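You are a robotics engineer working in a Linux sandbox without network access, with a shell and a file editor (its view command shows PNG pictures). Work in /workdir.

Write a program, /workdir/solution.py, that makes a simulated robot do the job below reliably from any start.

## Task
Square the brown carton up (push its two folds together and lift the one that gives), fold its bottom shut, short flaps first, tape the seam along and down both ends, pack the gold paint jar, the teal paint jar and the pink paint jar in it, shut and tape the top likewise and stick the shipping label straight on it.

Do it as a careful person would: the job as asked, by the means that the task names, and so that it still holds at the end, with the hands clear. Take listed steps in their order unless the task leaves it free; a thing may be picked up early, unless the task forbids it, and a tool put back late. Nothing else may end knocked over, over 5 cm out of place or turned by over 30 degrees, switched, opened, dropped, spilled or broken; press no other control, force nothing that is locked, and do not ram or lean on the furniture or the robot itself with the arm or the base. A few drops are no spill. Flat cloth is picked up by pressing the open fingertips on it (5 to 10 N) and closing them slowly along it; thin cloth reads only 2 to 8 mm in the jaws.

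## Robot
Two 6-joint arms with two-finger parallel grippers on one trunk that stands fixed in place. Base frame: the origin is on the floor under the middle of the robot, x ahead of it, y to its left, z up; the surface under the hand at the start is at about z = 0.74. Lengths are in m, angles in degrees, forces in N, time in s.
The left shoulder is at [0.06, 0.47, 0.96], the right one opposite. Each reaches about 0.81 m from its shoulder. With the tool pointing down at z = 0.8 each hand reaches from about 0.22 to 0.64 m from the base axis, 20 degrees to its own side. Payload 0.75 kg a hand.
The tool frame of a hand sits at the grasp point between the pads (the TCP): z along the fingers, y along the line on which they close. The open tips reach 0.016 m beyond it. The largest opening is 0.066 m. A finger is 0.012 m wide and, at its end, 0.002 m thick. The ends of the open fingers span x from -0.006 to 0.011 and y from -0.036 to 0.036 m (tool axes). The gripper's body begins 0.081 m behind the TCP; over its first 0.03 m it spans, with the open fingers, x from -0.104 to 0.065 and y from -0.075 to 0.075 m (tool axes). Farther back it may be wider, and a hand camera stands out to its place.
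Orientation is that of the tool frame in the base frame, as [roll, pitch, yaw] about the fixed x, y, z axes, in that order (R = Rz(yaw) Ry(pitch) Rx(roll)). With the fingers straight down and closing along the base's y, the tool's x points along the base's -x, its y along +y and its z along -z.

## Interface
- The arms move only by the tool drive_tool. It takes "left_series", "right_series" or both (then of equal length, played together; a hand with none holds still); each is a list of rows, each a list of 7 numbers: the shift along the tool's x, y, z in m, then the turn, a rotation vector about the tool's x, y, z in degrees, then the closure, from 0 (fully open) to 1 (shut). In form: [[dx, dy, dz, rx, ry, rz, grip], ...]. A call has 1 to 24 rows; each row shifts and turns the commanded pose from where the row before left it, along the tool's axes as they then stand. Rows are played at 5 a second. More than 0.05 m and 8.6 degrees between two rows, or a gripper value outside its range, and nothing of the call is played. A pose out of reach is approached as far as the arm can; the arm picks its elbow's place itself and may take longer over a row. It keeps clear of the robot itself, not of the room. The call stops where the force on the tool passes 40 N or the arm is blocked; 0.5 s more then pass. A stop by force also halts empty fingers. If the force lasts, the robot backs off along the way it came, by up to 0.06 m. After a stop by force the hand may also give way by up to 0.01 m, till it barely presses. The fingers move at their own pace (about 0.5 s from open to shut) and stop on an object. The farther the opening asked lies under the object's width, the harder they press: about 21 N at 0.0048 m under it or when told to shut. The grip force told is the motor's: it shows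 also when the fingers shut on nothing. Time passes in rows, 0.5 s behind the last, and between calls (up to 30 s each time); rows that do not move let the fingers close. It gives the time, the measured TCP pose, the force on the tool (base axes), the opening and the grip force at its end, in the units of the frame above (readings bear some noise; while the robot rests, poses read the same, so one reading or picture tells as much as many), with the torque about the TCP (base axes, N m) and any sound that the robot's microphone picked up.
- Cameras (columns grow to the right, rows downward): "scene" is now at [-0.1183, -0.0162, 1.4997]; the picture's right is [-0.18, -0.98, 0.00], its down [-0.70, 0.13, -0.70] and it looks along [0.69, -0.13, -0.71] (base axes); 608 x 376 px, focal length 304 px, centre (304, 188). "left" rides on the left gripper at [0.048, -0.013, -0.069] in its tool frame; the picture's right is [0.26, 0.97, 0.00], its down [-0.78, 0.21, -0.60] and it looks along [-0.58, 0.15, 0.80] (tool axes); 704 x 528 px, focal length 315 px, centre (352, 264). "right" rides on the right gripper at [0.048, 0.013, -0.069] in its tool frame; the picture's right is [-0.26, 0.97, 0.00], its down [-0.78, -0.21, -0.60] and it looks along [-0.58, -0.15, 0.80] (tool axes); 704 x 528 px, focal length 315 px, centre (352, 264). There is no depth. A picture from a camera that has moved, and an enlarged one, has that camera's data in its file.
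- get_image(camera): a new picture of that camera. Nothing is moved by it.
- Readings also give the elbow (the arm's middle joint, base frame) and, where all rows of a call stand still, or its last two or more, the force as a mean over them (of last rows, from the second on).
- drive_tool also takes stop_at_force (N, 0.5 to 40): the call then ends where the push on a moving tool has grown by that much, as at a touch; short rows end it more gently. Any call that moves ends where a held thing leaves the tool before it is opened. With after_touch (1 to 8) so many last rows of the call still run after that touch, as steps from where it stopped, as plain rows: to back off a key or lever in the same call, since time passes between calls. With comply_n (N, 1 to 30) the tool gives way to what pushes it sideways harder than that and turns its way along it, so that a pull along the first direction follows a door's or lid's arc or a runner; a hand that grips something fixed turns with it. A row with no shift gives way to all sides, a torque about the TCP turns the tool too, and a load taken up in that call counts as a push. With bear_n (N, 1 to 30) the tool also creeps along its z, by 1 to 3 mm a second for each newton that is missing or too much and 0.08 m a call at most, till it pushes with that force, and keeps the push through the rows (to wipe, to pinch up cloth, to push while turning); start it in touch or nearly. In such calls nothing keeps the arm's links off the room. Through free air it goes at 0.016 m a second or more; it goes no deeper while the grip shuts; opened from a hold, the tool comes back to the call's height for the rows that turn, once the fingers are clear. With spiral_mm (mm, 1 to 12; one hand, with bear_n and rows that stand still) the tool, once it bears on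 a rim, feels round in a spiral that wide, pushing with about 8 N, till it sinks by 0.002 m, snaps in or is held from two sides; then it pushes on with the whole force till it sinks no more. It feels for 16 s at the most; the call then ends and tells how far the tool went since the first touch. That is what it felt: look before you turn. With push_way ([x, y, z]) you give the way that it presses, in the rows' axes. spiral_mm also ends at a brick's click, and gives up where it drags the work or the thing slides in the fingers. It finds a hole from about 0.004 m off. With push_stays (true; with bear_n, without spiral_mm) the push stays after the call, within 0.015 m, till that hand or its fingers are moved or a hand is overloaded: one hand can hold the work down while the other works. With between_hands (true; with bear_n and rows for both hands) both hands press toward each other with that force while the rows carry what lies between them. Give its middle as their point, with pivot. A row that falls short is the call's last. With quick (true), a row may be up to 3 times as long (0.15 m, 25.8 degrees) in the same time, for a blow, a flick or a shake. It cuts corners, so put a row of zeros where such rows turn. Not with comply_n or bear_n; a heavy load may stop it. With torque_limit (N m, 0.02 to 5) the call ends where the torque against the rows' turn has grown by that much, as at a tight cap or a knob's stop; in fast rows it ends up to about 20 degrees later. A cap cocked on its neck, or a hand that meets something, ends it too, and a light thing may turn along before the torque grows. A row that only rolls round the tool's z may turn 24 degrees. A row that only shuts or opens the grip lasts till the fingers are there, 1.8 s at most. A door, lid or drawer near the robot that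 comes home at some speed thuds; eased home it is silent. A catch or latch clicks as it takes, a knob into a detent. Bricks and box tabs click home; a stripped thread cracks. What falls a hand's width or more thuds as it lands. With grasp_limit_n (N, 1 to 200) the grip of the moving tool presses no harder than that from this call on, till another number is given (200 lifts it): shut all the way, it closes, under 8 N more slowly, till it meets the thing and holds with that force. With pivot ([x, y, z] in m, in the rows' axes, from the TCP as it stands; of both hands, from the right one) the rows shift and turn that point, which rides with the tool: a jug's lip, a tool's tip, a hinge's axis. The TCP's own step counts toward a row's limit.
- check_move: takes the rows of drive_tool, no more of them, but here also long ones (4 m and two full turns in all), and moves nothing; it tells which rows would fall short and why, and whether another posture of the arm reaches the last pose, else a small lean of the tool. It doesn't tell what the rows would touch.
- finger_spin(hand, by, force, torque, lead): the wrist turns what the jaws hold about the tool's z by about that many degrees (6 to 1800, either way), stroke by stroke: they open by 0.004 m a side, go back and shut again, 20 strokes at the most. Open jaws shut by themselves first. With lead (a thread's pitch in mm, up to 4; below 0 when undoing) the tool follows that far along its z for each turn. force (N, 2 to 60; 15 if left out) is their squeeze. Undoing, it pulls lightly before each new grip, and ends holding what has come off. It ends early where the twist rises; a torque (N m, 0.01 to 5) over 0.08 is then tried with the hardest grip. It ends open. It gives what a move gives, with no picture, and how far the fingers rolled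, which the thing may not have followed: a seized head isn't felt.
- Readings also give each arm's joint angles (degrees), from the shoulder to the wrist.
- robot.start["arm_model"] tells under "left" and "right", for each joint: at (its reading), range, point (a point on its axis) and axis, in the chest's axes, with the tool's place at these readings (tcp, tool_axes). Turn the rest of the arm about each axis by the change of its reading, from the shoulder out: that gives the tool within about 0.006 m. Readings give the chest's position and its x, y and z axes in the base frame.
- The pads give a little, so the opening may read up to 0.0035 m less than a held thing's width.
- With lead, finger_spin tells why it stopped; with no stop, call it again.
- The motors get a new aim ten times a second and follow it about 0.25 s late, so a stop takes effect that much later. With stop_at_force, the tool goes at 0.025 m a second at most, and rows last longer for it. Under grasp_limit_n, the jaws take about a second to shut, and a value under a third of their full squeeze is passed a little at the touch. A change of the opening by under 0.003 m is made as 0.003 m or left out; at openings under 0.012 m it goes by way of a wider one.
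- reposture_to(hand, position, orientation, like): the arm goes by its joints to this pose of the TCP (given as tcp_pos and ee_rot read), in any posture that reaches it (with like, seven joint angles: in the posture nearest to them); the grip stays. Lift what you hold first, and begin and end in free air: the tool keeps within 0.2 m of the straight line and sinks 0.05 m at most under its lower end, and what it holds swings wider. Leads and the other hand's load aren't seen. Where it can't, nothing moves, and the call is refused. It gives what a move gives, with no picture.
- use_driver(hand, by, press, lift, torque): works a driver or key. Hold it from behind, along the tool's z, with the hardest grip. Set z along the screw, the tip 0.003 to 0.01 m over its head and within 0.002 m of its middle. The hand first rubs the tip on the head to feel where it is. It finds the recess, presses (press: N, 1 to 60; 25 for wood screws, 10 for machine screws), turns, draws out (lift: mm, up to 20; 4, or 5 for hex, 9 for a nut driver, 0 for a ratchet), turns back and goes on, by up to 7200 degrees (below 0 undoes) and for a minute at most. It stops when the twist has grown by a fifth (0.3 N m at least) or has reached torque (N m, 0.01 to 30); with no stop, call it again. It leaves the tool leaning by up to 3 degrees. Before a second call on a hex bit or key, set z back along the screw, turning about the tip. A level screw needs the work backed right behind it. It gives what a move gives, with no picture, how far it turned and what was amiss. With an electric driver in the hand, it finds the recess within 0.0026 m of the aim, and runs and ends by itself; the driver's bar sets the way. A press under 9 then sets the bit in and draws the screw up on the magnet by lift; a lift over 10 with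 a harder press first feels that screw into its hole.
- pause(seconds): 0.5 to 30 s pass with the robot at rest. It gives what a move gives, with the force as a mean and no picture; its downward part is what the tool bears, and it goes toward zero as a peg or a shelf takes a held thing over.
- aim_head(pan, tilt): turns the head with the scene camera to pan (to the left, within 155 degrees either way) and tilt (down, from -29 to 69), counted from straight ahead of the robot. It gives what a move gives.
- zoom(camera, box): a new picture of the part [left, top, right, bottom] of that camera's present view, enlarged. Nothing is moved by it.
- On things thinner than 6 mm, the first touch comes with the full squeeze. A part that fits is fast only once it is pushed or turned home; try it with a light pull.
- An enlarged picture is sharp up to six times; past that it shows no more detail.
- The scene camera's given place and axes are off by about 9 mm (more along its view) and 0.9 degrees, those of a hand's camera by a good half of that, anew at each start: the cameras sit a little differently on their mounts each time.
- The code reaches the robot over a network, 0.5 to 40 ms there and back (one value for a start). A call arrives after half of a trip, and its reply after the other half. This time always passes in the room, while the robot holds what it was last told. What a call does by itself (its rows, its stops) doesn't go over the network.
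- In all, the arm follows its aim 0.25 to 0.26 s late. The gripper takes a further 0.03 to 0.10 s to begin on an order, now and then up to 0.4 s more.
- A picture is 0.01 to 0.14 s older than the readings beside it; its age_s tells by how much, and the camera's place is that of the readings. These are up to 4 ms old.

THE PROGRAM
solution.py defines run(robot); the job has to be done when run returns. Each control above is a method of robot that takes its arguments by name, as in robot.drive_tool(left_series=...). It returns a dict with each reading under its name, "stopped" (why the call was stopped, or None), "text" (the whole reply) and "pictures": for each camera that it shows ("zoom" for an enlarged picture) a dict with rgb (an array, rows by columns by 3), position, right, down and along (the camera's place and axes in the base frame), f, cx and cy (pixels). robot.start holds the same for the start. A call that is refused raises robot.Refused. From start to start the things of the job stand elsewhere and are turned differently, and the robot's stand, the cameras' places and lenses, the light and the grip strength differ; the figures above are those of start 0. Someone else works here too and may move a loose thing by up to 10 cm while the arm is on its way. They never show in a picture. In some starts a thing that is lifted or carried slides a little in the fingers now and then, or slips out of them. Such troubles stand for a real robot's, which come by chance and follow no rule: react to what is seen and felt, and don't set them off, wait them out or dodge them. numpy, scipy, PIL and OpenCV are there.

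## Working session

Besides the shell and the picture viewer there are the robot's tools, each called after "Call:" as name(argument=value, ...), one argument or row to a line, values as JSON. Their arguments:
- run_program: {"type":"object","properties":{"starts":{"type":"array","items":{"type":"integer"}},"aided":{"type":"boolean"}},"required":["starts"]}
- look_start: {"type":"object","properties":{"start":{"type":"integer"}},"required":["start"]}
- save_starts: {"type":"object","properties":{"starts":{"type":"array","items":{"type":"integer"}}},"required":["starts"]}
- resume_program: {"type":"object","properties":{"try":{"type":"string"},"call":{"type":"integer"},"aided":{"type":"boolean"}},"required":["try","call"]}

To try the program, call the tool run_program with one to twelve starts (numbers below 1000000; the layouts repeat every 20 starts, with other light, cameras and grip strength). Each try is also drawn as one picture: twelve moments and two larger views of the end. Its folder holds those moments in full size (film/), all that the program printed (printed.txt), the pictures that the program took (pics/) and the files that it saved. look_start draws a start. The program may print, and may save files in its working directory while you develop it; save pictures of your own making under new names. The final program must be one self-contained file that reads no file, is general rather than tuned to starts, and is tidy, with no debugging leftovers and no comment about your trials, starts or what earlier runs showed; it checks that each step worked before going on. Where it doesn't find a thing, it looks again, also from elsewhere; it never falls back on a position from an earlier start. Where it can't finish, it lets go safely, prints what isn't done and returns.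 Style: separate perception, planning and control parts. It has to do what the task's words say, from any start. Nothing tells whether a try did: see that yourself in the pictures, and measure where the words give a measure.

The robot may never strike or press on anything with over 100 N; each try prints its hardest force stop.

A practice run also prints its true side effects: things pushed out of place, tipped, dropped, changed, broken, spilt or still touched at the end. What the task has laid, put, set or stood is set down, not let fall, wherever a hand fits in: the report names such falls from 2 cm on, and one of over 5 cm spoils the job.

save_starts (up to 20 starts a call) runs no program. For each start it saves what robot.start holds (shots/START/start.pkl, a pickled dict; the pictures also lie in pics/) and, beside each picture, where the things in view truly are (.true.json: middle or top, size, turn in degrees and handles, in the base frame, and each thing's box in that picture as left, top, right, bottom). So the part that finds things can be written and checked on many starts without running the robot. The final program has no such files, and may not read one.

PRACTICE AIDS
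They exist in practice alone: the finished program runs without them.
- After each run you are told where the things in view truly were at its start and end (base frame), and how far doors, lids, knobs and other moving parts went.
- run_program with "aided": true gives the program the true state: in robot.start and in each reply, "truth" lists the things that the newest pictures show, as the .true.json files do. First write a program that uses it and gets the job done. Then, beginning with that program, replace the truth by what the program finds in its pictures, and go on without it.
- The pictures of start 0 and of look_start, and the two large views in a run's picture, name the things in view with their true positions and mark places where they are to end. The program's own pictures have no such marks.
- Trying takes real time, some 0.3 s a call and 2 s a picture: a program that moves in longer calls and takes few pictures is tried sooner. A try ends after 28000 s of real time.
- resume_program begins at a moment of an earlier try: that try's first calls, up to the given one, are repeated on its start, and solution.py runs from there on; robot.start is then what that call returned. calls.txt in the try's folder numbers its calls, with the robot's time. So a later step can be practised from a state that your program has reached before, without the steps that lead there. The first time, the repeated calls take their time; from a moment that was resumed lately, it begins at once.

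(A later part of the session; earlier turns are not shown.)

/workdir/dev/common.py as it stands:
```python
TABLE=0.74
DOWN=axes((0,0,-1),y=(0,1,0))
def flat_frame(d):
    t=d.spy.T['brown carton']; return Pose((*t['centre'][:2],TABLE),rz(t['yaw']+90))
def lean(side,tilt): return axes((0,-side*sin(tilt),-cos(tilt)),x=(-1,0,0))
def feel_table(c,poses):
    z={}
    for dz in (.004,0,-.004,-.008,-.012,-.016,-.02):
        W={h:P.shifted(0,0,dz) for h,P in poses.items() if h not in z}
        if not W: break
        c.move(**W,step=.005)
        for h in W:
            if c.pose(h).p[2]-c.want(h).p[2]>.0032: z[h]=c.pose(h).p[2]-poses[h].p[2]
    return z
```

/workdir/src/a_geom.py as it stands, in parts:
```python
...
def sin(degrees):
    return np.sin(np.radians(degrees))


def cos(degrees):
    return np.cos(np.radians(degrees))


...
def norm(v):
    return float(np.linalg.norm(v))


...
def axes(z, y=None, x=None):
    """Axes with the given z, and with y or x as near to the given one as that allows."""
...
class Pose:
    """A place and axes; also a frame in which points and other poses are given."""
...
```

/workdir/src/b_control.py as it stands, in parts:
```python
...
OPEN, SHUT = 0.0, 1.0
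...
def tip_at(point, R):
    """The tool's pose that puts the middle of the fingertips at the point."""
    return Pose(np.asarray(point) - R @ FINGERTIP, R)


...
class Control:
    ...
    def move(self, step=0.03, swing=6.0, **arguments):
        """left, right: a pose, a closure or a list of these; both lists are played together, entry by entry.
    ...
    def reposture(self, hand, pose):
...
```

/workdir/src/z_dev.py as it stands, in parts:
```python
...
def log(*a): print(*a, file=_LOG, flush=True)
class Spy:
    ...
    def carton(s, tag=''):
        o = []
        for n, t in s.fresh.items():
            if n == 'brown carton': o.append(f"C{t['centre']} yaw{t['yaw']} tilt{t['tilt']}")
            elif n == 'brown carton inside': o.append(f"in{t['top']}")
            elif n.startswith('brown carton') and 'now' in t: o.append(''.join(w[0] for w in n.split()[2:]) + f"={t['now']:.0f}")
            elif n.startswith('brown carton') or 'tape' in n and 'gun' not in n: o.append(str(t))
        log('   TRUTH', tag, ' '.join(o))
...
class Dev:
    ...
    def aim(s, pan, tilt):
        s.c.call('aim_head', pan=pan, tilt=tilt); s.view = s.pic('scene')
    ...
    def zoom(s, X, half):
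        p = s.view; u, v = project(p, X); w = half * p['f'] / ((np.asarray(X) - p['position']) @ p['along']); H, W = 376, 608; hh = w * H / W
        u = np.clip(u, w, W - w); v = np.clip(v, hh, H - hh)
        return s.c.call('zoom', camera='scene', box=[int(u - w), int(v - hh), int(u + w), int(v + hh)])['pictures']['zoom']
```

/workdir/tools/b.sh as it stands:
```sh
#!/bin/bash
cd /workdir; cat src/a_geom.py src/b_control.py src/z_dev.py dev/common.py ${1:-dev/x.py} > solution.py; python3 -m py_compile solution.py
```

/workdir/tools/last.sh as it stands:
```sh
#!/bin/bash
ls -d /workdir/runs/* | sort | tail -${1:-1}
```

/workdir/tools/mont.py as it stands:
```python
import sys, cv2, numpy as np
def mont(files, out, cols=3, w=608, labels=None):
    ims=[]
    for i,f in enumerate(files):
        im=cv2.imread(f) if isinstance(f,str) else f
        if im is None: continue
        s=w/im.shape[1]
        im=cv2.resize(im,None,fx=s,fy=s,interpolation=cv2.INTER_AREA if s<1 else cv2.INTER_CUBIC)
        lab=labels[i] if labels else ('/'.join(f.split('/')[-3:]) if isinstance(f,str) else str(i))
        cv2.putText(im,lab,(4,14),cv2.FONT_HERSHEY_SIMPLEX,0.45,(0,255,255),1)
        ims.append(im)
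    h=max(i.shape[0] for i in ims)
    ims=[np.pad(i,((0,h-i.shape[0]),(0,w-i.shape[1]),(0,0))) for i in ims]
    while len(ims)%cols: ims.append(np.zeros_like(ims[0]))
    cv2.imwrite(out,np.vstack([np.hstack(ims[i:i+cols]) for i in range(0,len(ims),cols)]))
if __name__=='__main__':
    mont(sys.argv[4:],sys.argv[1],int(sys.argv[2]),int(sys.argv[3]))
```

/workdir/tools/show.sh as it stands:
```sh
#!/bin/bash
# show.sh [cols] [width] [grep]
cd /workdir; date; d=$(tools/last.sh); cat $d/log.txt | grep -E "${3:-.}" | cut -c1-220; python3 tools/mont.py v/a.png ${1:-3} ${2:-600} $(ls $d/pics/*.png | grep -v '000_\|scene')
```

Call:
run_program(
  starts=[14],
  aided=true,
)

```text
start 14: the program ran to its end; ended at 56 s after 46 calls; force stops 1, the hardest at 41 N; side effects: order carton is still touched; order carton right is still touched; picture: runs/020_start14/film.png
truly, at the start (base frame, m): brown carton middle [0.378, -0.125, 0.742], turned -90.0 degrees; gold paint jar middle [0.285, 0.065, 0.772], turned -83.0 degrees; brown carton inside top [0.336, -0.125, 0.818], turned -90.0 degrees; teal paint jar middle [0.323, 0.197, 0.772], turned 6.0 degrees; pink paint jar middle [0.405, 0.152, 0.772], turned 20.0 degrees; shipping label middle [0.52, 0.13, 0.815], turned -90.0 degrees; brown carton left bottom flap middle [0.296, -0.09, 0.748], turned to 0.0 degrees (shut 90.0, open 0.0); brown carton front bottom flap middle [0.292, -0.125, 0.742], turned to 0.0 degrees (shut 90.0, open 0.0); brown carton left wall middle [0.378, -0.09, 0.748], turned to 2.0 degrees (shut 90.0, open 0.0); brown carton back bottom flap middle [0.292, -0.275, 0.751], turned to 0.0 degrees (shut 90.0, open 0.0); brown carton back wall middle [0.378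, -0.275, 0.751], turned to 178.0 degrees (shut 90.0, open 0.0); label feeder middle [0.546, 0.13, 0.777], turned -90.0 degrees; purple t-shirt middle [0.349, 0.353, 0.761], its own corners (two of the hem, then the upper outer ends) [[0.306, 0.345, 0.745], [0.292, 0.372, 0.742], [0.335, 0.308, 0.741], [0.292, 0.426, 0.741]], the middle of its top edge [0.388, 0.342, 0.746], 27% lying open; brown carton left top flap middle [0.46, -0.09, 0.748], turned to 0.0 degrees (shut 90.0, open 0.0); brown carton front top flap middle [0.464, -0.125, 0.742], turned to 0.0 degrees (shut 90.0, open 0.0); brown carton back top flap middle [0.464, -0.275, 0.751], turned to 0.0 degrees (shut 90.0, open 0.0)
truly, at the end (base frame, m): brown carton middle [0.381, -0.127, 0.745], turned -90.0 degrees; gold paint jar middle [0.285, 0.065, 0.772], turned -83.0 degrees; brown carton inside top [0.34, -0.127, 0.822], turned -90.0 degrees; teal paint jar middle [0.323, 0.197, 0.772], turned 6.0 degrees; pink paint jar middle [0.405, 0.152, 0.772], turned 20.0 degrees; shipping label middle [0.52, 0.13, 0.815], turned -90.0 degrees; brown carton right wall middle [0.381, -0.312, 0.746], turned to 2.0 degrees (shut 90.0, open 0.0); brown carton left wall middle [0.382, -0.091, 0.751], turned to 2.0 degrees (shut 90.0, open 0.0); brown carton right bottom flap middle [0.299, -0.311, 0.748], turned to 0.7 degrees (shut 90.0, open 0.0); brown carton left bottom flap middle [0.299, -0.091, 0.752], turned to -0.4 degrees (shut 90.0, open 0.0); brown carton back wall middle [0.381, -0.276, 0.753], turned to 178.0 degrees (shut 90.0, open 0.0); brown carton left top flap middle [0.464, -0.092, 0.751], turned to -0.3 degrees (shut 90.0, open 0.0); red tape gun middle [0.409, -0.506, 0.769], turned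 10.0 degrees; brown carton back bottom flap middle [0.295, -0.276, 0.754], turned to -0.4 degrees (shut 90.0, open 0.0); brown carton front bottom flap middle [0.295, -0.126, 0.746], turned to 0.8 degrees (shut 90.0, open 0.0); brown carton front top flap middle [0.468, -0.127, 0.744], turned to 0.7 degrees (shut 90.0, open 0.0)
truly, parts that move: brown carton left bottom flap turns from 90 (shut) to 0 (open) degrees: 0 at the start, -0.4 to 0 on the way, -0.4 at the end; brown carton front bottom flap turns from 90 (shut) to 0 (open) degrees: 0 at the start, 0 to 0.9 on the way, 0.8 at the end; brown carton left wall turns from 90 (shut) to 0 (open) degrees: 2 at the start, 2 to 2 on the way, 2 at the end; brown carton back bottom flap turns from 90 (shut) to 0 (open) degrees: 0 at the start, -0.4 to 0 on the way, -0.4 at the end; brown carton back wall turns from 90 (shut) to 0 (open) degrees: 178 at the start, 178 to 178 on the way, 178 at the end; brown carton left top flap turns from 90 (shut) to 0 (open) degrees: 0 at the start, -0.3 to 0 on the way, -0.3 at the end; brown carton front top flap turns from 90 (shut) to 0 (open) degrees: 0 at the start, 0 to 0.7 on the way, 0.7 at the end; brown carton back top flap turns from 90 (shut) to 0 (open) degrees: 0 at the start, -0.2 to 0 on the way, -0.2 at the end
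```

```bash
cd /workdir && tools/show.sh 4 400 | sed 's/ in\[[^]]*\]//; s/ [lbfr][tb]f=-\?0//g'
```

```text
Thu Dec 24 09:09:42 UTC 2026
#5 t=7.5 l p=[0.365 0.013 0.767] e=[ 0  0 -1] r=[0 0 0] F=[-6  7  4] w=0.0 g=24 room=28
#5 t=7.5 r p=[ 0.364 -0.409  0.767] e=[-1 -1 -1] r=[0 0 0] F=[-6  0  4] w=0.0 g=24 room=46
#6 t=8.9 l p=[0.366 0.012 0.757] e=[1 0 0] r=[0 0 0] F=[-5  7  6] w=0.0 g=24 room=26
#6 t=8.9 r p=[ 0.368 -0.41   0.757] e=[ 3 -1  0] r=[0 0 0] F=[-6  1  6] w=0.0 g=24 room=43
#7 t=9.8 l p=[0.365 0.012 0.752] e=[ 0  0 -1] r=[0 0 0] F=[-5  7  5] w=0.0 g=24 room=26
#7 t=9.8 r p=[ 0.368 -0.41   0.753] e=[ 3 -1  0] r=[0 0 0] F=[-7  1  5] w=0.0 g=25 room=43
#8 t=10.7 l p=[0.366 0.011 0.751] e=[ 2 -2  2] r=[0 0 0] F=[-7  8  7] w=0.0 g=24 room=25
#8 t=10.7 r p=[ 0.368 -0.41   0.752] e=[ 3 -1  2] r=[0 0 0] F=[-10   0  16] w=0.0 g=23 room=42
#9 t=11.6 l p=[0.368 0.01  0.75 ] e=[ 3 -3  5] r=[ 0 -1  0] F=[-8  9 10] w=0.0 g=24 room=25
#9 t=11.6 r p=[ 0.368 -0.41   0.751] e=[ 4 -1  6] r=[ 0 -1  0] F=[-15  -4  27] w=0.0 g=24 room=41
{'left': np.float64(-0.0027081720577075696), 'right': np.float64(-0.0022687695385028572)}
#10 t=13.4 l p=[ 0.368 -0.006  0.745] e=[3 2 0] r=[0 0 0] F=[-7 10  6] w=0.0 g=24 room=23
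#10 t=13.4 r p=[ 0.365 -0.41   0.755] e=[ 0 -1 -2] r=[0 0 0] F=[ 7  0 -8] w=0.0 g=24 room=43
#11 t=14.9 r p=[ 0.365 -0.41   0.757] e=[ 0 -1 -1] r=[0 0 0] F=[-5  1  5] w=0.0 g=25 room=44
#12 t=16.4 r p=[ 0.367 -0.4    0.756] e=[ 2 -9 -2] r=[0 0 0] F=[  2 -12   0] w=0.0 g=24 room=44
#14 t=17.7 r p=[ 0.367 -0.398  0.763] e=[  2 -10  -4] r=[-1  0 -1] F=[  6 -12  -9] w=0.0 g=24 room=46
   TRUTH dz0.0065 C[0.38, -0.126, 0.744] yaw-90.0 tilt1 lw=2 bw=178
#15 t=18.6 r p=[ 0.368 -0.397  0.764] e=[  3 -13  -4] r=[-1  0 -1] F=[  8 -18  -6] w=0.0 g=24 room=46
   TRUTH y-0.25 C[0.382, -0.124, 0.744] yaw-90.0 tilt1 lw=2 bw=178
#16 t=19.6 r p=[ 0.368 -0.395  0.764] e=[  4 -17  -4] r=[-1 -1 -1] F=[  7 -22  -6] w=0.0 g=24 room=46
   TRUTH y-0.245 C[0.383, -0.123, 0.744] yaw-90.0 tilt1 lw=2 bw=178
#17 t=20.5 r p=[ 0.37  -0.395  0.763] e=[  5 -21  -5] r=[-2 -1 -1] F=[  7 -28  -5] w=0.0 g=24 room=46
   TRUTH y-0.24 C[0.384, -0.123, 0.744] yaw-90.0 tilt1 lw=2 bw=178
#18 t=21.4 r p=[ 0.37  -0.392  0.763] e=[  5 -24  -5] r=[-2 -1 -1] F=[  4 -30  -4] w=0.0 g=25 room=46
   TRUTH y-0.235 C[0.385, -0.121, 0.744] yaw-91.0 tilt1 lw=2 bw=178
#19 t=24.1 r p=[ 0.365 -0.405  0.758] e=[0 4 0] r=[0 0 1] F=[-7  8  3] w=0.0 g=25 room=44
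   TRUTH released C[0.374, -0.132, 0.743] yaw-89.0 tilt1 lw=2 bw=178 fbf=1 ftf=1
#20 t=25.8 r p=[ 0.366 -0.406  0.756] e=[1 3 0] r=[0 0 1] F=[-7  6  6] w=0.0 g=26 room=43
#21 t=27.5 r p=[ 0.368 -0.401  0.755] e=[ 3 -9 -1] r=[-1 -1  0] F=[  3 -15   5] w=0.0 g=25 room=43
#23 t=28.8 r p=[ 0.367 -0.398  0.762] e=[  2 -10  -3] r=[-1 -1  0] F=[  6 -11  -8] w=0.0 g=25 room=45
   TRUTH dz0.0045 C[0.381, -0.126, 0.744] yaw-90.0 tilt1 lw=2 bw=178 fbf=1 ftf=1
#24 t=29.7 r p=[ 0.367 -0.398  0.762] e=[  2 -14  -4] r=[-1 -1  0] F=[  6 -18  -6] w=0.0 g=25 room=45
   TRUTH y-0.25 C[0.381, -0.126, 0.744] yaw-90.0 tilt1 lw=2 bw=178 fbf=1 ftf=1
#25 t=30.6 r p=[ 0.368 -0.397  0.762] e=[  3 -18  -4] r=[-2 -1  0] F=[  5 -25  -6] w=0.0 g=25 room=45
   TRUTH y-0.245 C[0.382, -0.125, 0.744] yaw-90.0 tilt1 lw=2 bw=178 fbf=1 ftf=1
#26 t=31.6 r p=[ 0.369 -0.394  0.761] e=[  4 -21  -5] r=[-2 -1  0] F=[  7 -28  -4] w=0.0 g=25 room=45
   TRUTH y-0.24 C[0.384, -0.123, 0.744] yaw-91.0 tilt0 lw=2 bw=178 fbf=1 ftf=1
#27 t=32.5 r p=[ 0.37  -0.393  0.761] e=[  5 -25  -5] r=[-2 -1 -1] F=[  3 -31  -4] w=0.0 g=25 room=45
   TRUTH y-0.235 C[0.385, -0.122, 0.743] yaw-91.0 tilt1 lw=2 bw=178 fbf=1 ftf=1
#28 t=33.6 r p=[ 0.371 -0.393  0.757] e=[ 6 16  1] r=[-2 -1 -1] F=[ 0 -2  4] w=0.0 g=25 room=43
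   !! stopped in row 4 (right hand): the force on the tool passed its limit at 41 N (the readings are from after the stop); the commanded pose is now the measured one []
   TRUTH released C[0.387, -0.121, 0.742] yaw-91.0 tilt0 lw=2 bw=178 fbf=1 ftf=1
#29 t=35.5 r p=[ 0.369 -0.4    0.764] e=[4 9 5] r=[ 1 -1  1] F=[-6 12  4] w=0.0 g=25 room=44
#30 t=37.1 r p=[ 0.369 -0.393  0.762] e=[ 4 -2  2] r=[ 0 -1  0] F=[ 7 -3 -4] w=0.0 g=26 room=44
#32 t=38.4 r p=[ 0.369 -0.392  0.771] e=[ 4 -3  1] r=[-1 -1  0] F=[ 7 -4 -9] w=0.0 g=25 room=46
   TRUTH dz0.0085 C[0.387, -0.12, 0.747] yaw-91.0 tilt2 lw=2 bw=178 fbf=1 ftf=1
#33 t=39.3 r p=[ 0.369 -0.392  0.771] e=[ 4 -8  1] r=[-1 -1 -1] F=[  8 -12  -7] w=0.0 g=25 room=46
   TRUTH y-0.25 C[0.387, -0.12, 0.746] yaw-91.0 tilt2 lw=2 bw=178 fbf=1 ftf=1
#34 t=40.2 r p=[ 0.37  -0.391  0.77 ] e=[  5 -13   1] r=[-1 -1 -1] F=[  7 -16  -6] w=0.0 g=26 room=46
   TRUTH y-0.245 C[0.387, -0.119, 0.746] yaw-91.0 tilt2 lw=2 bw=178 fbf=1 ftf=1
#35 t=41.1 r p=[ 0.371 -0.39   0.77 ] e=[  6 -17   0] r=[-2 -2 -1] F=[  6 -22  -5] w=0.0 g=25 room=46
   TRUTH y-0.24 C[0.387, -0.119, 0.746] yaw-91.0 tilt2 lw=2 bw=178 fbf=1 ftf=1
#36 t=42.1 r p=[ 0.372 -0.39   0.769] e=[  7 -21   0] r=[-2 -2 -1] F=[  7 -28  -4] w=0.0 g=25 room=46
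   TRUTH y-0.235 C[0.388, -0.119, 0.746] yaw-91.0 tilt2 lw=2 bw=178 fbf=1 ftf=1
#37 t=44.8 r p=[ 0.369 -0.399  0.765] e=[4 9 5] r=[ 0 -1  1] F=[-7 13  3] w=0.0 g=25 room=44
   TRUTH released C[0.381, -0.127, 0.746] yaw-90.0 tilt1 lw=2 bw=178 fbf=1 ftf=1
#38 t=46.5 r p=[ 0.369 -0.401  0.759] e=[4 8 5] r=[ 1 -1  1] F=[-7 11  5] w=0.0 g=25 room=43
#39 t=48.0 r p=[ 0.37  -0.393  0.756] e=[ 5 -2  3] r=[ 0 -1  0] F=[ 6 -4 -2] w=0.0 g=25 room=43
#41 t=49.4 r p=[ 0.369 -0.392  0.765] e=[ 4 -4  1] r=[-1 -1  0] F=[ 7 -6 -9] w=0.0 g=25 room=45
   TRUTH dz0.0025 C[0.387, -0.12, 0.746] yaw-91.0 tilt1 lw=2 bw=178 fbf=1 ftf=1
#42 t=50.3 r p=[ 0.369 -0.391  0.765] e=[ 4 -8  1] r=[-1 -1 -1] F=[  8 -11  -7] w=0.0 g=26 room=45
   TRUTH y-0.25 C[0.387, -0.119, 0.745] yaw-91.0 tilt1 lw=2 bw=178 fbf=1 ftf=1
#43 t=51.2 r p=[ 0.37  -0.39   0.764] e=[  6 -12   1] r=[-1 -1 -1] F=[  4 -15  -5] w=0.0 g=26 room=45
   TRUTH y-0.245 C[0.387, -0.118, 0.744] yaw-91.0 tilt1 lw=2 bw=178 fbf=1 ftf=1
#44 t=52.1 r p=[ 0.371 -0.39   0.763] e=[  6 -16   0] r=[-2 -1 -1] F=[  8 -23  -6] w=0.0 g=25 room=45
   TRUTH y-0.24 C[0.388, -0.118, 0.744] yaw-91.0 tilt1 lw=2 bw=178 fbf=1 ftf=1
#45 t=53.0 r p=[ 0.372 -0.387  0.764] e=[  7 -19   0] r=[-2 -2 -1] F=[  5 -26  -6] w=0.0 g=25 room=45
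   TRUTH y-0.235 C[0.39, -0.116, 0.744] yaw-91.0 tilt1 lw=2 bw=178 fbf=1 ftf=1
#46 t=55.8 r p=[ 0.369 -0.4    0.758] e=[4 9 4] r=[ 1 -1  1] F=[-7 13  3] w=0.0 g=26 room=43
   TRUTH released C[0.381, -0.127, 0.745] yaw-90.0 tilt1 lw=2 bw=178 fbf=1 ftf=1
=== saved open at call 46
```

View /workdir/v/a.png

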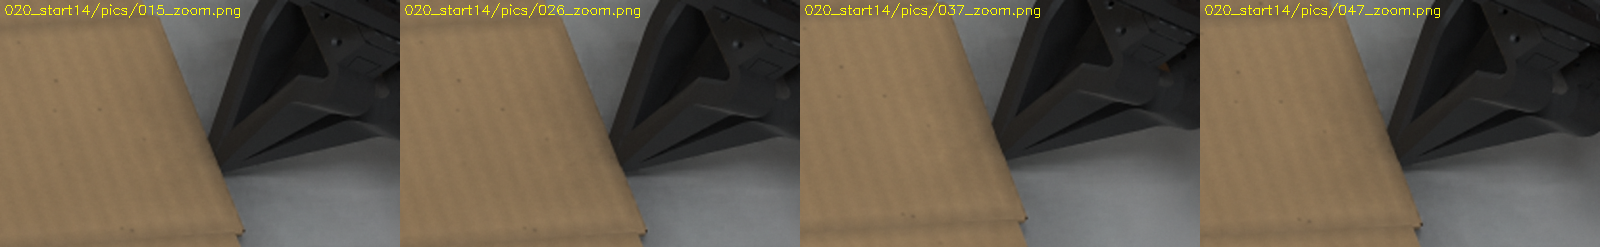

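```bash
cd /workdir && cat > dev/x.py <<'EOF'
def attempt(d,RL,RR,zr_up,tag,gl=SHUT,gr=SHUT,lift=.012):
    c=d.c; F=flat_frame(d); log('-----',tag)
    L=lambda y,z:F@tip_at((-.01,y,z),RL); R=lambda y,z:F@tip_at((-.01,y,z),RR)
    c.move(left=[gl,L(.128,.04),L(.128,.015)],right=[gr,R(-.278,.04),R(-.278,.015)])
    z=feel_table(c,{'left':L(.128,0),'right':R(-.278,0)}); zl,zr=z['left'],z['right']
    c.move(left=L(.107,zl-.006),right=R(-.278,zr+zr_up),step=.005)
    c.move(right=R(-.255,zr+zr_up),step=.005)
    y=-.252
    for i in range(8):
        ok=c.move(right=R(y,zr+zr_up+min(lift,(i+1)*.006)),left=L(.107-.002*i,zl-.006),step=.005); d.spy.carton(f'RES {tag} F={c.reading["right_ft_force"]}')
        if d.spy.T['brown carton left wall']['now']>2.5 or not ok or norm(c.reading['right_ft_force'])>36: break
        y+=.004
    d.zoom(F@(0,-.26,0),.04); d.zoom(F@(0,.11,0),.04)
    c.move(right=[R(y-.02,zr+zr_up+.003),R(-.282,zr+zr_up),R(-.282,.04)],left=[L(.107,zl-.003),L(.13,zl),L(.13,.04)],step=.006); d.spy.carton('RES released')
def run(robot):
    d=Dev(robot); c=d.c
    c.reposture('left',Pose((.33,.25,1.02),DOWN)); c.reposture('right',Pose((.33,-.33,1.02),DOWN))
    d.aim(-5,50)
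    c.move(left=tip_at((.37,0,.86),lean(1,20)),right=tip_at((.37,-.39,.86),lean(-1,20)))
    attempt(d,lean(1,19),lean(-1,19),.001,'19/19')
    attempt(d,lean(1,13),lean(-1,19),.001,'13/19')
    attempt(d,lean(1,22),lean(-1,25),.001,'22/25')
    side=lambda s,t:axes((0,-s*sin(t),-cos(t)),y=(s,0,0))
    attempt(d,lean(1,19),side(-1,8),.001,'19/side8',gr=OPEN)
EOF
tools/b.sh
```

```text
(no output)
```

Call:
run_program(
  starts=[14],
  aided=true,
)

```text
start 14: the program ran to its end; ended at 86 s after 66 calls; force stops 1, the hardest at 40 N; side effects: none; picture: runs/021_start14/film.png
truly, at the start (base frame, m): brown carton middle [0.378, -0.125, 0.742], turned -90.0 degrees; gold paint jar middle [0.285, 0.065, 0.772], turned -83.0 degrees; brown carton inside top [0.336, -0.125, 0.818], turned -90.0 degrees; teal paint jar middle [0.323, 0.197, 0.772], turned 6.0 degrees; pink paint jar middle [0.405, 0.152, 0.772], turned 20.0 degrees; shipping label middle [0.52, 0.13, 0.815], turned -90.0 degrees; brown carton left bottom flap middle [0.296, -0.09, 0.748], turned to 0.0 degrees (shut 90.0, open 0.0); brown carton front bottom flap middle [0.292, -0.125, 0.742], turned to 0.0 degrees (shut 90.0, open 0.0); brown carton left wall middle [0.378, -0.09, 0.748], turned to 2.0 degrees (shut 90.0, open 0.0); brown carton back bottom flap middle [0.292, -0.275, 0.751], turned to 0.0 degrees (shut 90.0, open 0.0); brown carton back wall middle [0.378, -0.275, 0.751], turned to 178.0 degrees (shut 90.0, open 0.0); label feeder middle [0.546, 0.13, 0.777], turned -90.0 degrees; purple t-shirt middle [0.349, 0.353, 0.761], its own corners (two of the hem, then the upper outer ends) [[0.306, 0.345, 0.745], [0.292, 0.372, 0.742], [0.335,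 0.308, 0.741], [0.292, 0.426, 0.741]], the middle of its top edge [0.388, 0.342, 0.746], 27% lying open; brown carton left top flap middle [0.46, -0.09, 0.748], turned to 0.0 degrees (shut 90.0, open 0.0); brown carton front top flap middle [0.464, -0.125, 0.742], turned to 0.0 degrees (shut 90.0, open 0.0); brown carton back top flap middle [0.464, -0.275, 0.751], turned to 0.0 degrees (shut 90.0, open 0.0)
truly, at the end (base frame, m): brown carton middle [0.38, -0.125, 0.742], turned -90.0 degrees; gold paint jar middle [0.285, 0.065, 0.772], turned -83.0 degrees; brown carton inside top [0.338, -0.125, 0.818], turned -90.0 degrees; teal paint jar middle [0.323, 0.197, 0.772], turned 6.0 degrees; pink paint jar middle [0.405, 0.152, 0.772], turned 20.0 degrees; shipping label middle [0.52, 0.13, 0.815], turned -90.0 degrees; red tape gun middle [0.409, -0.506, 0.769], turned 10.0 degrees; brown carton right wall middle [0.382, -0.31, 0.744], turned to 2.0 degrees (shut 90.0, open 0.0); brown carton left wall middle [0.38, -0.09, 0.748], turned to 2.0 degrees (shut 90.0, open 0.0); brown carton right bottom flap middle [0.299, -0.311, 0.744], turned to -0.0 degrees (shut 90.0, open 0.0); brown carton back wall middle [0.382, -0.275, 0.751], turned to 178.0 degrees (shut 90.0, open 0.0); brown carton left bottom flap middle [0.298, -0.091, 0.748], turned to 0.0 degrees (shut 90.0, open 0.0); brown carton right top flap middle [0.464, -0.309, 0.744], turned to -0.0 degrees (shut 90.0, open 0.0); brown carton left top flap middle [0.463, -0.089, 0.748], turned to 0.0 degrees (shut 90.0, open 0.0); brown carton back bottom flap middle [0.295, -0.276, 0.751], turned to 0.0 degrees (shut 90.0, open 0.0); brown carton back top flap middle [0.468, -0.274, 0.751], turned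 to 0.0 degrees (shut 90.0, open 0.0)
truly, parts that move: brown carton left bottom flap turns from 90 (shut) to 0 (open) degrees: 0 at the start, 0 to 0 on the way, 0 at the end; brown carton front bottom flap turns from 90 (shut) to 0 (open) degrees: 0 at the start, 0 to 0 on the way, 0 at the end; brown carton left wall turns from 90 (shut) to 0 (open) degrees: 2 at the start, 2 to 2 on the way, 2 at the end; brown carton back bottom flap turns from 90 (shut) to 0 (open) degrees: 0 at the start, 0 to 0 on the way, 0 at the end; brown carton back wall turns from 90 (shut) to 0 (open) degrees: 178 at the start, 178 to 178 on the way, 178 at the end; brown carton left top flap turns from 90 (shut) to 0 (open) degrees: 0 at the start, 0 to 0 on the way, 0 at the end; brown carton front top flap turns from 90 (shut) to 0 (open) degrees: 0 at the start, 0 to 0 on the way, 0 at the end; brown carton back top flap turns from 90 (shut) to 0 (open) degrees: 0 at the start, 0 to 0 on the way, 0 at the end
```

```bash
cd /workdir && tools/show.sh 4 400 'RES|---|!!' | sed 's/ in\[[^]]*\]//; s/ [lbfr][tb]f=-\?0//g'
```

```text
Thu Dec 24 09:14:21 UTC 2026
----- 19/19
   TRUTH RES 19/19 F=[1.3, -17.2, -6.8] C[0.381, -0.127, 0.743] yaw-90.0 tilt0 lw=2 bw=178
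   TRUTH RES 19/19 F=[-0.9, -19.8, -7.9] C[0.382, -0.125, 0.744] yaw-90.0 tilt1 lw=2 bw=178
   TRUTH RES 19/19 F=[-2.9, -23.6, -5.2] C[0.383, -0.124, 0.744] yaw-90.0 tilt1 lw=2 bw=178
   TRUTH RES 19/19 F=[0.2, -26.4, -1.8] C[0.385, -0.123, 0.744] yaw-90.0 tilt1 lw=2 bw=178
   !! stopped in row 2 (left hand): the force on the tool passed its limit at 40 N (the readings are from after the stop); the commanded pose is now the measured one []
   TRUTH RES 19/19 F=[0.9, -0.1, -0.5] C[0.387, -0.123, 0.744] yaw-90.0 tilt1 lw=2 bw=178
   TRUTH RES released C[0.38, -0.125, 0.742] yaw-90.0 tilt0 lw=2 bw=178
----- 13/19
   TRUTH RES 13/19 F=[-0.8, 0.4, -7.9] C[0.38, -0.125, 0.742] yaw-90.0 tilt0 lw=2 bw=178
   TRUTH RES 13/19 F=[-1.5, -1.1, -6.3] C[0.38, -0.125, 0.742] yaw-90.0 tilt0 lw=2 bw=178
   TRUTH RES 13/19 F=[-1.0, -1.0, -5.1] C[0.38, -0.125, 0.742] yaw-90.0 tilt0 lw=2 bw=178
   TRUTH RES 13/19 F=[-1.4, -1.3, -3.3] C[0.38, -0.125, 0.742] yaw-90.0 tilt0 lw=2 bw=178
   TRUTH RES 13/19 F=[-3.4, -1.3, -2.5] C[0.38, -0.125, 0.742] yaw-90.0 tilt0 lw=2 bw=178
   TRUTH RES 13/19 F=[-1.2, -1.2, 0.2] C[0.38, -0.125, 0.742] yaw-90.0 tilt0 lw=2 bw=178
   TRUTH RES 13/19 F=[-6.7, -2.2, 3.5] C[0.38, -0.125, 0.742] yaw-90.0 tilt0 lw=2 bw=178
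   TRUTH RES 13/19 F=[-7.1, -1.9, 2.4] C[0.38, -0.125, 0.742] yaw-90.0 tilt0 lw=2 bw=178
   TRUTH RES released C[0.38, -0.125, 0.742] yaw-90.0 tilt0 lw=2 bw=178
----- 22/25
   TRUTH RES 22/25 F=[6.0, -0.7, -7.6] C[0.38, -0.125, 0.742] yaw-90.0 tilt0 lw=2 bw=178
   TRUTH RES 22/25 F=[5.9, -0.6, -7.6] C[0.38, -0.125, 0.742] yaw-90.0 tilt0 lw=2 bw=178
   TRUTH RES 22/25 F=[0.1, -0.5, -6.4] C[0.38, -0.125, 0.742] yaw-90.0 tilt0 lw=2 bw=178
   TRUTH RES 22/25 F=[2.7, -0.9, -5.9] C[0.38, -0.125, 0.742] yaw-90.0 tilt0 lw=2 bw=178
   TRUTH RES 22/25 F=[-0.5, -1.5, -3.3] C[0.38, -0.125, 0.742] yaw-90.0 tilt0 lw=2 bw=178
   TRUTH RES 22/25 F=[-2.6, -2.0, -2.4] C[0.38, -0.125, 0.742] yaw-90.0 tilt0 lw=2 bw=178
   TRUTH RES 22/25 F=[-3.4, -1.9, -2.3] C[0.38, -0.125, 0.742] yaw-90.0 tilt0 lw=2 bw=178
   TRUTH RES 22/25 F=[-4.2, -1.0, -0.9] C[0.38, -0.125, 0.742] yaw-90.0 tilt0 lw=2 bw=178
   TRUTH RES released C[0.38, -0.125, 0.742] yaw-90.0 tilt0 lw=2 bw=178
----- 19/side8
   TRUTH RES 19/side8 F=[-0.6, -0.5, -7.0] C[0.38, -0.125, 0.742] yaw-90.0 tilt0 lw=2 bw=178
   TRUTH RES 19/side8 F=[-1.1, -0.6, -6.5] C[0.38, -0.125, 0.742] yaw-90.0 tilt0 lw=2 bw=178
   TRUTH RES 19/side8 F=[-3.7, -1.5, -4.1] C[0.38, -0.125, 0.742] yaw-90.0 tilt0 lw=2 bw=178
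   TRUTH RES 19/side8 F=[-4.0, -1.3, 1.4] C[0.38, -0.125, 0.742] yaw-90.0 tilt0 lw=2 bw=178
   TRUTH RES 19/side8 F=[-6.1, -2.4, 2.6] C[0.38, -0.125, 0.742] yaw-90.0 tilt0 lw=2 bw=178
   TRUTH RES 19/side8 F=[-7.1, -2.2, 2.6] C[0.38, -0.125, 0.742] yaw-90.0 tilt0 lw=2 bw=178
   TRUTH RES 19/side8 F=[-6.5, -2.7, 3.1] C[0.38, -0.125, 0.742] yaw-90.0 tilt0 lw=2 bw=178
   TRUTH RES 19/side8 F=[-6.7, -4.3, 3.2] C[0.38, -0.125, 0.742] yaw-90.0 tilt0 lw=2 bw=178
   TRUTH RES released C[0.38, -0.125, 0.742] yaw-90.0 tilt0 lw=2 bw=178
```

View /workdir/v/a.png

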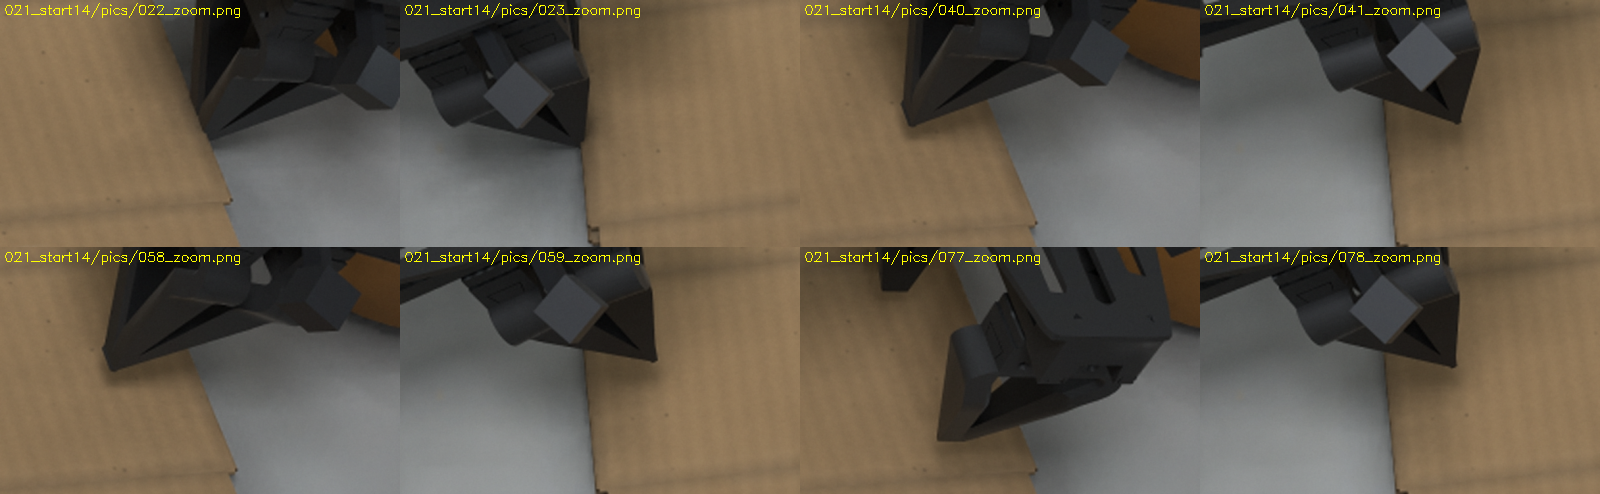

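```bash
cd /workdir && sed -n '12,48p' runs/021_start14/log.txt | sed 's/ in\[[^]]*\]//; s/ [lbfr][tb]f=-\?0//g' | cut -c1-170
```

```text
#10 t=13.3 l p=[0.369 0.009 0.749] e=[-1  1  2] r=[0 0 0] F=[-7 10 11] w=0.0 g=24 room=22
#11 t=14.3 l p=[0.369 0.008 0.748] e=[-1  0  5] r=[0 0 0] F=[-10  15  13] w=0.0 g=24 room=21
#12 t=16.0 l p=[ 0.376 -0.01   0.748] e=[6 3 6] r=[0 0 0] F=[-9 19 11] w=0.0 g=24 room=19
#12 t=16.0 r p=[ 0.37  -0.409  0.755] e=[ 0 -1 -1] r=[0 0 0] F=[ 5 -1 -2] w=0.0 g=24 room=47
#13 t=17.7 r p=[ 0.37  -0.397  0.755] e=[  0 -11  -1] r=[-1  0  0] F=[-10 -19   8] w=0.0 g=24 room=47
#14 t=18.8 l p=[ 0.378 -0.009  0.748] e=[8 4 6] r=[ 0 -1  0] F=[-7 18 14] w=0.0 g=24 room=19
#14 t=18.8 r p=[ 0.374 -0.396  0.758] e=[  4 -13  -3] r=[-1  0  0] F=[  1 -17  -7] w=0.0 g=24 room=48
   TRUTH RES 19/19 F=[1.3, -17.2, -6.8] C[0.381, -0.127, 0.743] yaw-90.0 tilt0 lw=2 bw=178
#15 t=19.9 l p=[ 0.379 -0.008  0.748] e=[9 7 6] r=[ 0 -1  0] F=[-11  25  14] w=0.0 g=23 room=18
#15 t=19.9 r p=[ 0.374 -0.393  0.764] e=[  4 -15  -3] r=[-1  0  0] F=[ -1 -20  -8] w=0.0 g=24 room=48
   TRUTH RES 19/19 F=[-0.9, -19.8, -7.9] C[0.382, -0.125, 0.744] yaw-90.0 tilt1 lw=2 bw=178
#16 t=20.9 l p=[ 0.381 -0.007  0.748] e=[11 10  6] r=[ 1 -1  0] F=[-11  30  18] w=0.0 g=24 room=18
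#16 t=20.9 r p=[ 0.375 -0.392  0.765] e=[  5 -18  -3] r=[-1  0  0] F=[ -3 -24  -5] w=0.0 g=24 room=49
   TRUTH RES 19/19 F=[-2.9, -23.6, -5.2] C[0.383, -0.124, 0.744] yaw-90.0 tilt1 lw=2 bw=178
#17 t=21.8 l p=[ 0.383 -0.006  0.748] e=[13 13  6] r=[ 1 -1  0] F=[-12  33  17] w=0.0 g=24 room=18
#17 t=21.8 r p=[ 0.377 -0.391  0.765] e=[  7 -21  -3] r=[-1 -1 -1] F=[  0 -26  -2] w=0.0 g=23 room=49
   TRUTH RES 19/19 F=[0.2, -26.4, -1.8] C[0.385, -0.123, 0.744] yaw-90.0 tilt1 lw=2 bw=178
#18 t=22.7 l p=[ 0.385 -0.006  0.748] e=[15 15  6] r=[ 1 -1  0] F=[0 0 2] w=0.0 g=24 room=17
#18 t=22.7 r p=[ 0.378 -0.391  0.764] e=[  8 -25  -3] r=[-2 -1  0] F=[1 0 0] w=0.0 g=24 room=49
   !! stopped in row 2 (left hand): the force on the tool passed its limit at 40 N (the readings are from after the stop); the commanded pose is now the measured one []
   TRUTH RES 19/19 F=[0.9, -0.1, -0.5] C[0.387, -0.123, 0.744] yaw-90.0 tilt1 lw=2 bw=178
#21 t=26.7 l p=[0.371 0.007 0.809] e=[ 1 -3 13] r=[-1 -1  0] F=[ 3 -4 -5] w=0.0 g=23 room=28
#21 t=26.7 r p=[ 0.372 -0.413  0.798] e=[ 2 -1  2] r=[0 0 0] F=[-2  0 -7] w=0.0 g=24 room=48
   TRUTH RES released C[0.38, -0.125, 0.742] yaw-90.0 tilt0 lw=2 bw=178
----- 13/19
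#22 t=28.4 l p=[0.374 0.002 0.783] e=[ 2 -4 13] r=[-1 -1  0] F=[ 3 -3  4] w=0.0 g=24 room=22
#22 t=28.4 r p=[ 0.376 -0.408  0.775] e=[4 0 4] r=[ 0 -1  0] F=[-2 -1  4] w=0.0 g=24 room=49
#23 t=29.7 l p=[0.373 0.002 0.771] e=[ 1 -4 11] r=[-1 -1  0] F=[0 0 4] w=0.0 g=24 room=21
#23 t=29.7 r p=[ 0.375 -0.408  0.764] e=[3 0 4] r=[ 0 -1  0] F=[-4  0  5] w=0.0 g=24 room=47
#24 t=31.4 l p=[ 0.374 -0.019  0.778] e=[ 2 -4 13] r=[-1 -1  0] F=[-10  13   1] w=0.0 g=23 room=18
#24 t=31.4 r p=[ 0.374 -0.408  0.768] e=[2 0 3] r=[0 0 0] F=[ 2  0 -8] w=0.0 g=24 room=48
#25 t=33.2 r p=[ 0.376 -0.385  0.769] e=[4 0 4] r=[ 0 -1  0] F=[-2  0 -3] w=0.0 g=24 room=48
#26 t=34.3 l p=[ 0.374 -0.019  0.778] e=[ 3 -5 13] r=[-1 -1  0] F=[-7 11  2] w=0.0 g=24 room=18
#26 t=34.3 r p=[ 0.376 -0.382  0.774] e=[4 0 4] r=[0 0 0] F=[-1  0 -8] w=0.0 g=24 room=49
   TRUTH RES 13/19 F=[-0.8, 0.4, -7.9] C[0.38, -0.125, 0.742] yaw-90.0 tilt0 lw=2 bw=178
#27 t=35.4 l p=[ 0.375 -0.021  0.778] e=[ 3 -5 13] r=[-1 -1  0] F=[-10  13   2] w=0.0 g=24 room=18
#27 t=35.4 r p=[ 0.376 -0.378  0.78 ] e=[4 0 3] r=[0 0 0] F=[-2 -1 -6] w=0.0 g=24 room=49
```

```bash
cd /workdir && cat > dev/x.py <<'EOF'
def attempt(d,RL,RR,zr_up,tag,gl=SHUT,gr=SHUT,lift=.02,speed=.006):
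    c=d.c; F=flat_frame(d); log('-----',tag)
    L=lambda y,z:F@tip_at((-.01,y,z),RL); R=lambda y,z:F@tip_at((-.01,y,z),RR)
    c.reposture('left',L(.128,.05)); c.reposture('right',R(-.278,.05))
    c.move(left=[gl,L(.128,.04),L(.128,.015)],right=[gr,R(-.278,.04),R(-.278,.015)])
    z=feel_table(c,{'left':L(.128,0),'right':R(-.278,0)}); zl,zr=z['left'],z['right']
    c.move(left=L(.11,zl-.002),right=R(-.278,zr+zr_up),step=.005)
    c.move(right=[R(-.255,zr+zr_up),R(-.252,zr+zr_up+lift)],step=.005); d.spy.carton(f'RES {tag} F={c.reading["right_ft_force"]} {c.reading["left_ft_force"]}')
    if speed: 
        c.move(right=R(-.21,zr+zr_up+lift+.004),step=speed); d.spy.carton(f'RES {tag} F={c.reading["right_ft_force"]} {c.reading["left_ft_force"]}')
    else:
        for y in np.arange(-.244,-.2,.004):
            ok=c.move(right=R(y,zr+zr_up+lift),step=.005); d.spy.carton(f'RES {tag} F={c.reading["right_ft_force"]} {c.reading["left_ft_force"]}')
            if not ok or d.spy.T['brown carton left wall']['now']>2.5: break
    d.zoom(F@(0,-.26,0),.04); d.zoom(F@(0,.11,0),.04)
    c.move(right=[R(-.26,zr+zr_up+.003),R(-.282,zr+zr_up),R(-.282,.04)],step=.006);c.move(left=[L(.13,zl),L(.13,.04)],step=.01); d.spy.carton('RES released')
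    return d.spy.T['brown carton left wall']['now']>2.5
def run(robot):
    d=Dev(robot); c=d.c
    c.reposture('left',Pose((.33,.25,1.02),DOWN)); c.reposture('right',Pose((.33,-.33,1.02),DOWN))
    d.aim(-5,50)
    c.move(left=tip_at((.37,0,.86),lean(1,20)),right=tip_at((.37,-.39,.86),lean(-1,20)))
    attempt(d,lean(1,19),lean(-1,19),.001,'19/19',speed=0) or attempt(d,lean(1,19),lean(-1,19),.001,'19/19 fast',speed=.01) or attempt(d,lean(1,14),lean(-1,25),.001,'14/25',speed=0)
EOF
tools/b.sh
```

```text
(no output)
```

Call:
run_program(
  starts=[14],
  aided=true,
)

```text
start 14: the program ran to its end; ended at 72 s after 54 calls; force stops 1, the hardest at 40 N; side effects: order carton right is still touched; picture: runs/022_start14/film.png
truly, at the start (base frame, m): brown carton middle [0.378, -0.125, 0.742], turned -90.0 degrees; gold paint jar middle [0.285, 0.065, 0.772], turned -83.0 degrees; brown carton inside top [0.336, -0.125, 0.818], turned -90.0 degrees; teal paint jar middle [0.323, 0.197, 0.772], turned 6.0 degrees; pink paint jar middle [0.405, 0.152, 0.772], turned 20.0 degrees; shipping label middle [0.52, 0.13, 0.815], turned -90.0 degrees; brown carton left bottom flap middle [0.296, -0.09, 0.748], turned to 0.0 degrees (shut 90.0, open 0.0); brown carton front bottom flap middle [0.292, -0.125, 0.742], turned to 0.0 degrees (shut 90.0, open 0.0); brown carton left wall middle [0.378, -0.09, 0.748], turned to 2.0 degrees (shut 90.0, open 0.0); brown carton back bottom flap middle [0.292, -0.275, 0.751], turned to 0.0 degrees (shut 90.0, open 0.0); brown carton back wall middle [0.378, -0.275, 0.751], turned to 178.0 degrees (shut 90.0, open 0.0); label feeder middle [0.546, 0.13, 0.777], turned -90.0 degrees; purple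 t-shirt middle [0.349, 0.353, 0.761], its own corners (two of the hem, then the upper outer ends) [[0.306, 0.345, 0.745], [0.292, 0.372, 0.742], [0.335, 0.308, 0.741], [0.292, 0.426, 0.741]], the middle of its top edge [0.388, 0.342, 0.746], 27% lying open; brown carton left top flap middle [0.46, -0.09, 0.748], turned to 0.0 degrees (shut 90.0, open 0.0); brown carton front top flap middle [0.464, -0.125, 0.742], turned to 0.0 degrees (shut 90.0, open 0.0); brown carton back top flap middle [0.464, -0.275, 0.751], turned to 0.0 degrees (shut 90.0, open 0.0)
truly, at the end (base frame, m): brown carton middle [0.39, -0.134, 0.752], turned -91.0 degrees; gold paint jar middle [0.285, 0.065, 0.772], turned -83.0 degrees; brown carton inside top [0.349, -0.127, 0.83], turned -91.0 degrees; teal paint jar middle [0.323, 0.197, 0.772], turned 6.0 degrees; pink paint jar middle [0.405, 0.152, 0.772], turned 20.0 degrees; shipping label middle [0.52, 0.13, 0.815], turned -90.0 degrees; brown carton right wall middle [0.388, -0.319, 0.771], turned to 2.3 degrees (shut 90.0, open 0.0); red tape gun middle [0.412, -0.506, 0.769], turned 10.0 degrees; brown carton right bottom flap middle [0.306, -0.317, 0.772], turned to -0.0 degrees (shut 90.0, open 0.0); brown carton back wall middle [0.389, -0.283, 0.775], turned to 177.7 degrees (shut 90.0, open 0.0); brown carton left wall middle [0.39, -0.099, 0.756], turned to 2.3 degrees (shut 90.0, open 0.0); brown carton back bottom flap middle [0.302, -0.282, 0.776], turned to 0.0 degrees (shut 90.0, open 0.0); brown carton left bottom flap middle [0.308, -0.098, 0.758], turned to 0.0 degrees (shut 90.0, open 0.0); brown carton back top flap middle [0.475, -0.284, 0.773], turned to -0.0 degrees (shut 90.0, open 0.0); brown carton left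 top flap middle [0.473, -0.1, 0.755], turned to -0.1 degrees (shut 90.0, open 0.0); brown carton front bottom flap middle [0.304, -0.133, 0.754], turned to 0.4 degrees (shut 90.0, open 0.0)
truly, parts that move: brown carton left bottom flap turns from 90 (shut) to 0 (open) degrees: 0 at the start, 0 to 0 on the way, 0 at the end; brown carton front bottom flap turns from 90 (shut) to 0 (open) degrees: 0 at the start, 0 to 0.4 on the way, 0.4 at the end; brown carton left wall turns from 90 (shut) to 0 (open) degrees: 2 at the start, 2 to 9.1 on the way, 2.3 at the end; brown carton back bottom flap turns from 90 (shut) to 0 (open) degrees: 0 at the start, 0 to 0 on the way, 0 at the end; brown carton back wall turns from 90 (shut) to 0 (open) degrees: 178 at the start, 170.9 to 178 on the way, 177.7 at the end; brown carton left top flap turns from 90 (shut) to 0 (open) degrees: 0 at the start, -0.1 to 0 on the way, -0.1 at the end; brown carton front top flap turns from 90 (shut) to 0 (open) degrees: 0 at the start, 0 to 0.6 on the way, 0.6 at the end; brown carton back top flap turns from 90 (shut) to 0 (open) degrees: 0 at the start, 0 to 0 on the way, -0 at the end
```

```bash
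cd /workdir && tools/show.sh 4 400 'RES|---|!!' | sed 's/ in\[[^]]*\]//; s/ [lbfr][tb]f=-\?0//g'; grep -A3 -e '-----' runs/022*/log.txt
```

```text
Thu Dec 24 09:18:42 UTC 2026
----- 19/19
   TRUTH RES 19/19 F=[0.9, -12.5, -7.2] [-7.2, 14.9, 8.2] C[0.379, -0.124, 0.747] yaw-90.0 tilt3 lw=2 bw=178
   TRUTH RES 19/19 F=[-2.7, -20.2, -0.9] [-4.7, 17.3, 13.2] C[0.382, -0.121, 0.747] yaw-90.0 tilt3 lw=2 bw=178
   TRUTH RES 19/19 F=[-2.5, -22.1, 0.6] [-4.4, 18.7, 13.9] C[0.383, -0.12, 0.747] yaw-90.0 tilt3 lw=2 bw=178
   TRUTH RES 19/19 F=[-4.0, -25.7, 2.6] [-3.2, 19.9, 15.4] C[0.385, -0.118, 0.747] yaw-90.0 tilt3 lw=2 bw=178
   TRUTH RES 19/19 F=[-3.8, -27.5, 5.6] [-3.1, 20.8, 15.3] C[0.387, -0.117, 0.742] yaw-90.0 tilt0 lw=9 bw=171
   TRUTH RES released C[0.379, -0.126, 0.742] yaw-90.0 tilt0 lw=2 bw=178
----- 19/19 fast
   TRUTH RES 19/19 fast F=[0.8, -12.6, -6.6] [-6.4, 14.9, 9.0] C[0.381, -0.125, 0.747] yaw-90.0 tilt3 lw=2 bw=178
   !! stopped in row 6 (right hand): the force on the tool passed its limit at 40 N (the readings are from after the stop); the commanded pose is now the measured one []
   TRUTH RES 19/19 fast F=[3.3, -1.3, -1.3] [-5.0, 7.6, 2.2] C[0.392, -0.114, 0.744] yaw-90.0 tilt1 lw=6 bw=174
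   TRUTH RES released C[0.393, -0.114, 0.742] yaw-90.0 tilt0 lw=2 bw=178
----- 14/25
   TRUTH RES 14/25 F=[6.1, -11.1, -7.4] [-9.5, 17.3, 7.3] C[0.392, -0.114, 0.747] yaw-90.0 tilt3 lw=2 bw=178
   TRUTH RES 14/25 F=[0.2, -21.8, -3.8] [-9.1, 17.5, 10.4] C[0.393, -0.113, 0.747] yaw-90.0 tilt3 lw=2 bw=178
   TRUTH RES 14/25 F=[-2.0, -24.3, -2.9] [-8.1, 18.1, 10.9] C[0.393, -0.112, 0.746] yaw-90.0 tilt2 lw=3 bw=177
   TRUTH RES released C[0.39, -0.134, 0.752] yaw-91.0 tilt5 bw=178 lw=2 ftf=1
----- 19/19
#8 t=10.3 l p=[0.37  0.008 0.77 ] e=[0 0 0] r=[0 0 0] F=[ 2 -3  4] w=0.0 g=24 room=25
#8 t=10.3 r p=[ 0.372 -0.408  0.77 ] e=[2 0 0] r=[0 0 0] F=[3 0 4] w=0.0 g=24 room=48
#9 t=11.6 l p=[0.369 0.009 0.758] e=[-1  1 -1] r=[0 0 0] F=[-2  3  4] w=0.0 g=24 room=23
--
----- 19/19 fast
#26 t=33.3 l p=[0.37  0.009 0.768] e=[-1  2 -3] r=[0 0 0] F=[-2  4  4] w=0.0 g=24 room=24
#26 t=33.3 r p=[ 0.372 -0.41   0.769] e=[ 1 -1 -1] r=[0 0 0] F=[ 1 -2  4] w=0.0 g=24 room=48
#27 t=34.6 l p=[0.369 0.01  0.756] e=[-2  3 -3] r=[0 0 0] F=[-6  8  4] w=0.0 g=24 room=23
--
----- 14/25
#41 t=54.0 l p=[0.385 0.019 0.77 ] e=[ 0  1 -1] r=[0 0 0] F=[ 2 -3  3] w=0.0 g=24 room=23
#41 t=54.0 r p=[ 0.384 -0.399  0.769] e=[-1  0  0] r=[0 0 0] F=[-2  1  4] w=0.0 g=0 room=46
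#42 t=55.4 l p=[0.384 0.019 0.758] e=[-1  1 -2] r=[0 0 0] F=[-1  1  4] w=0.0 g=24 room=21
```

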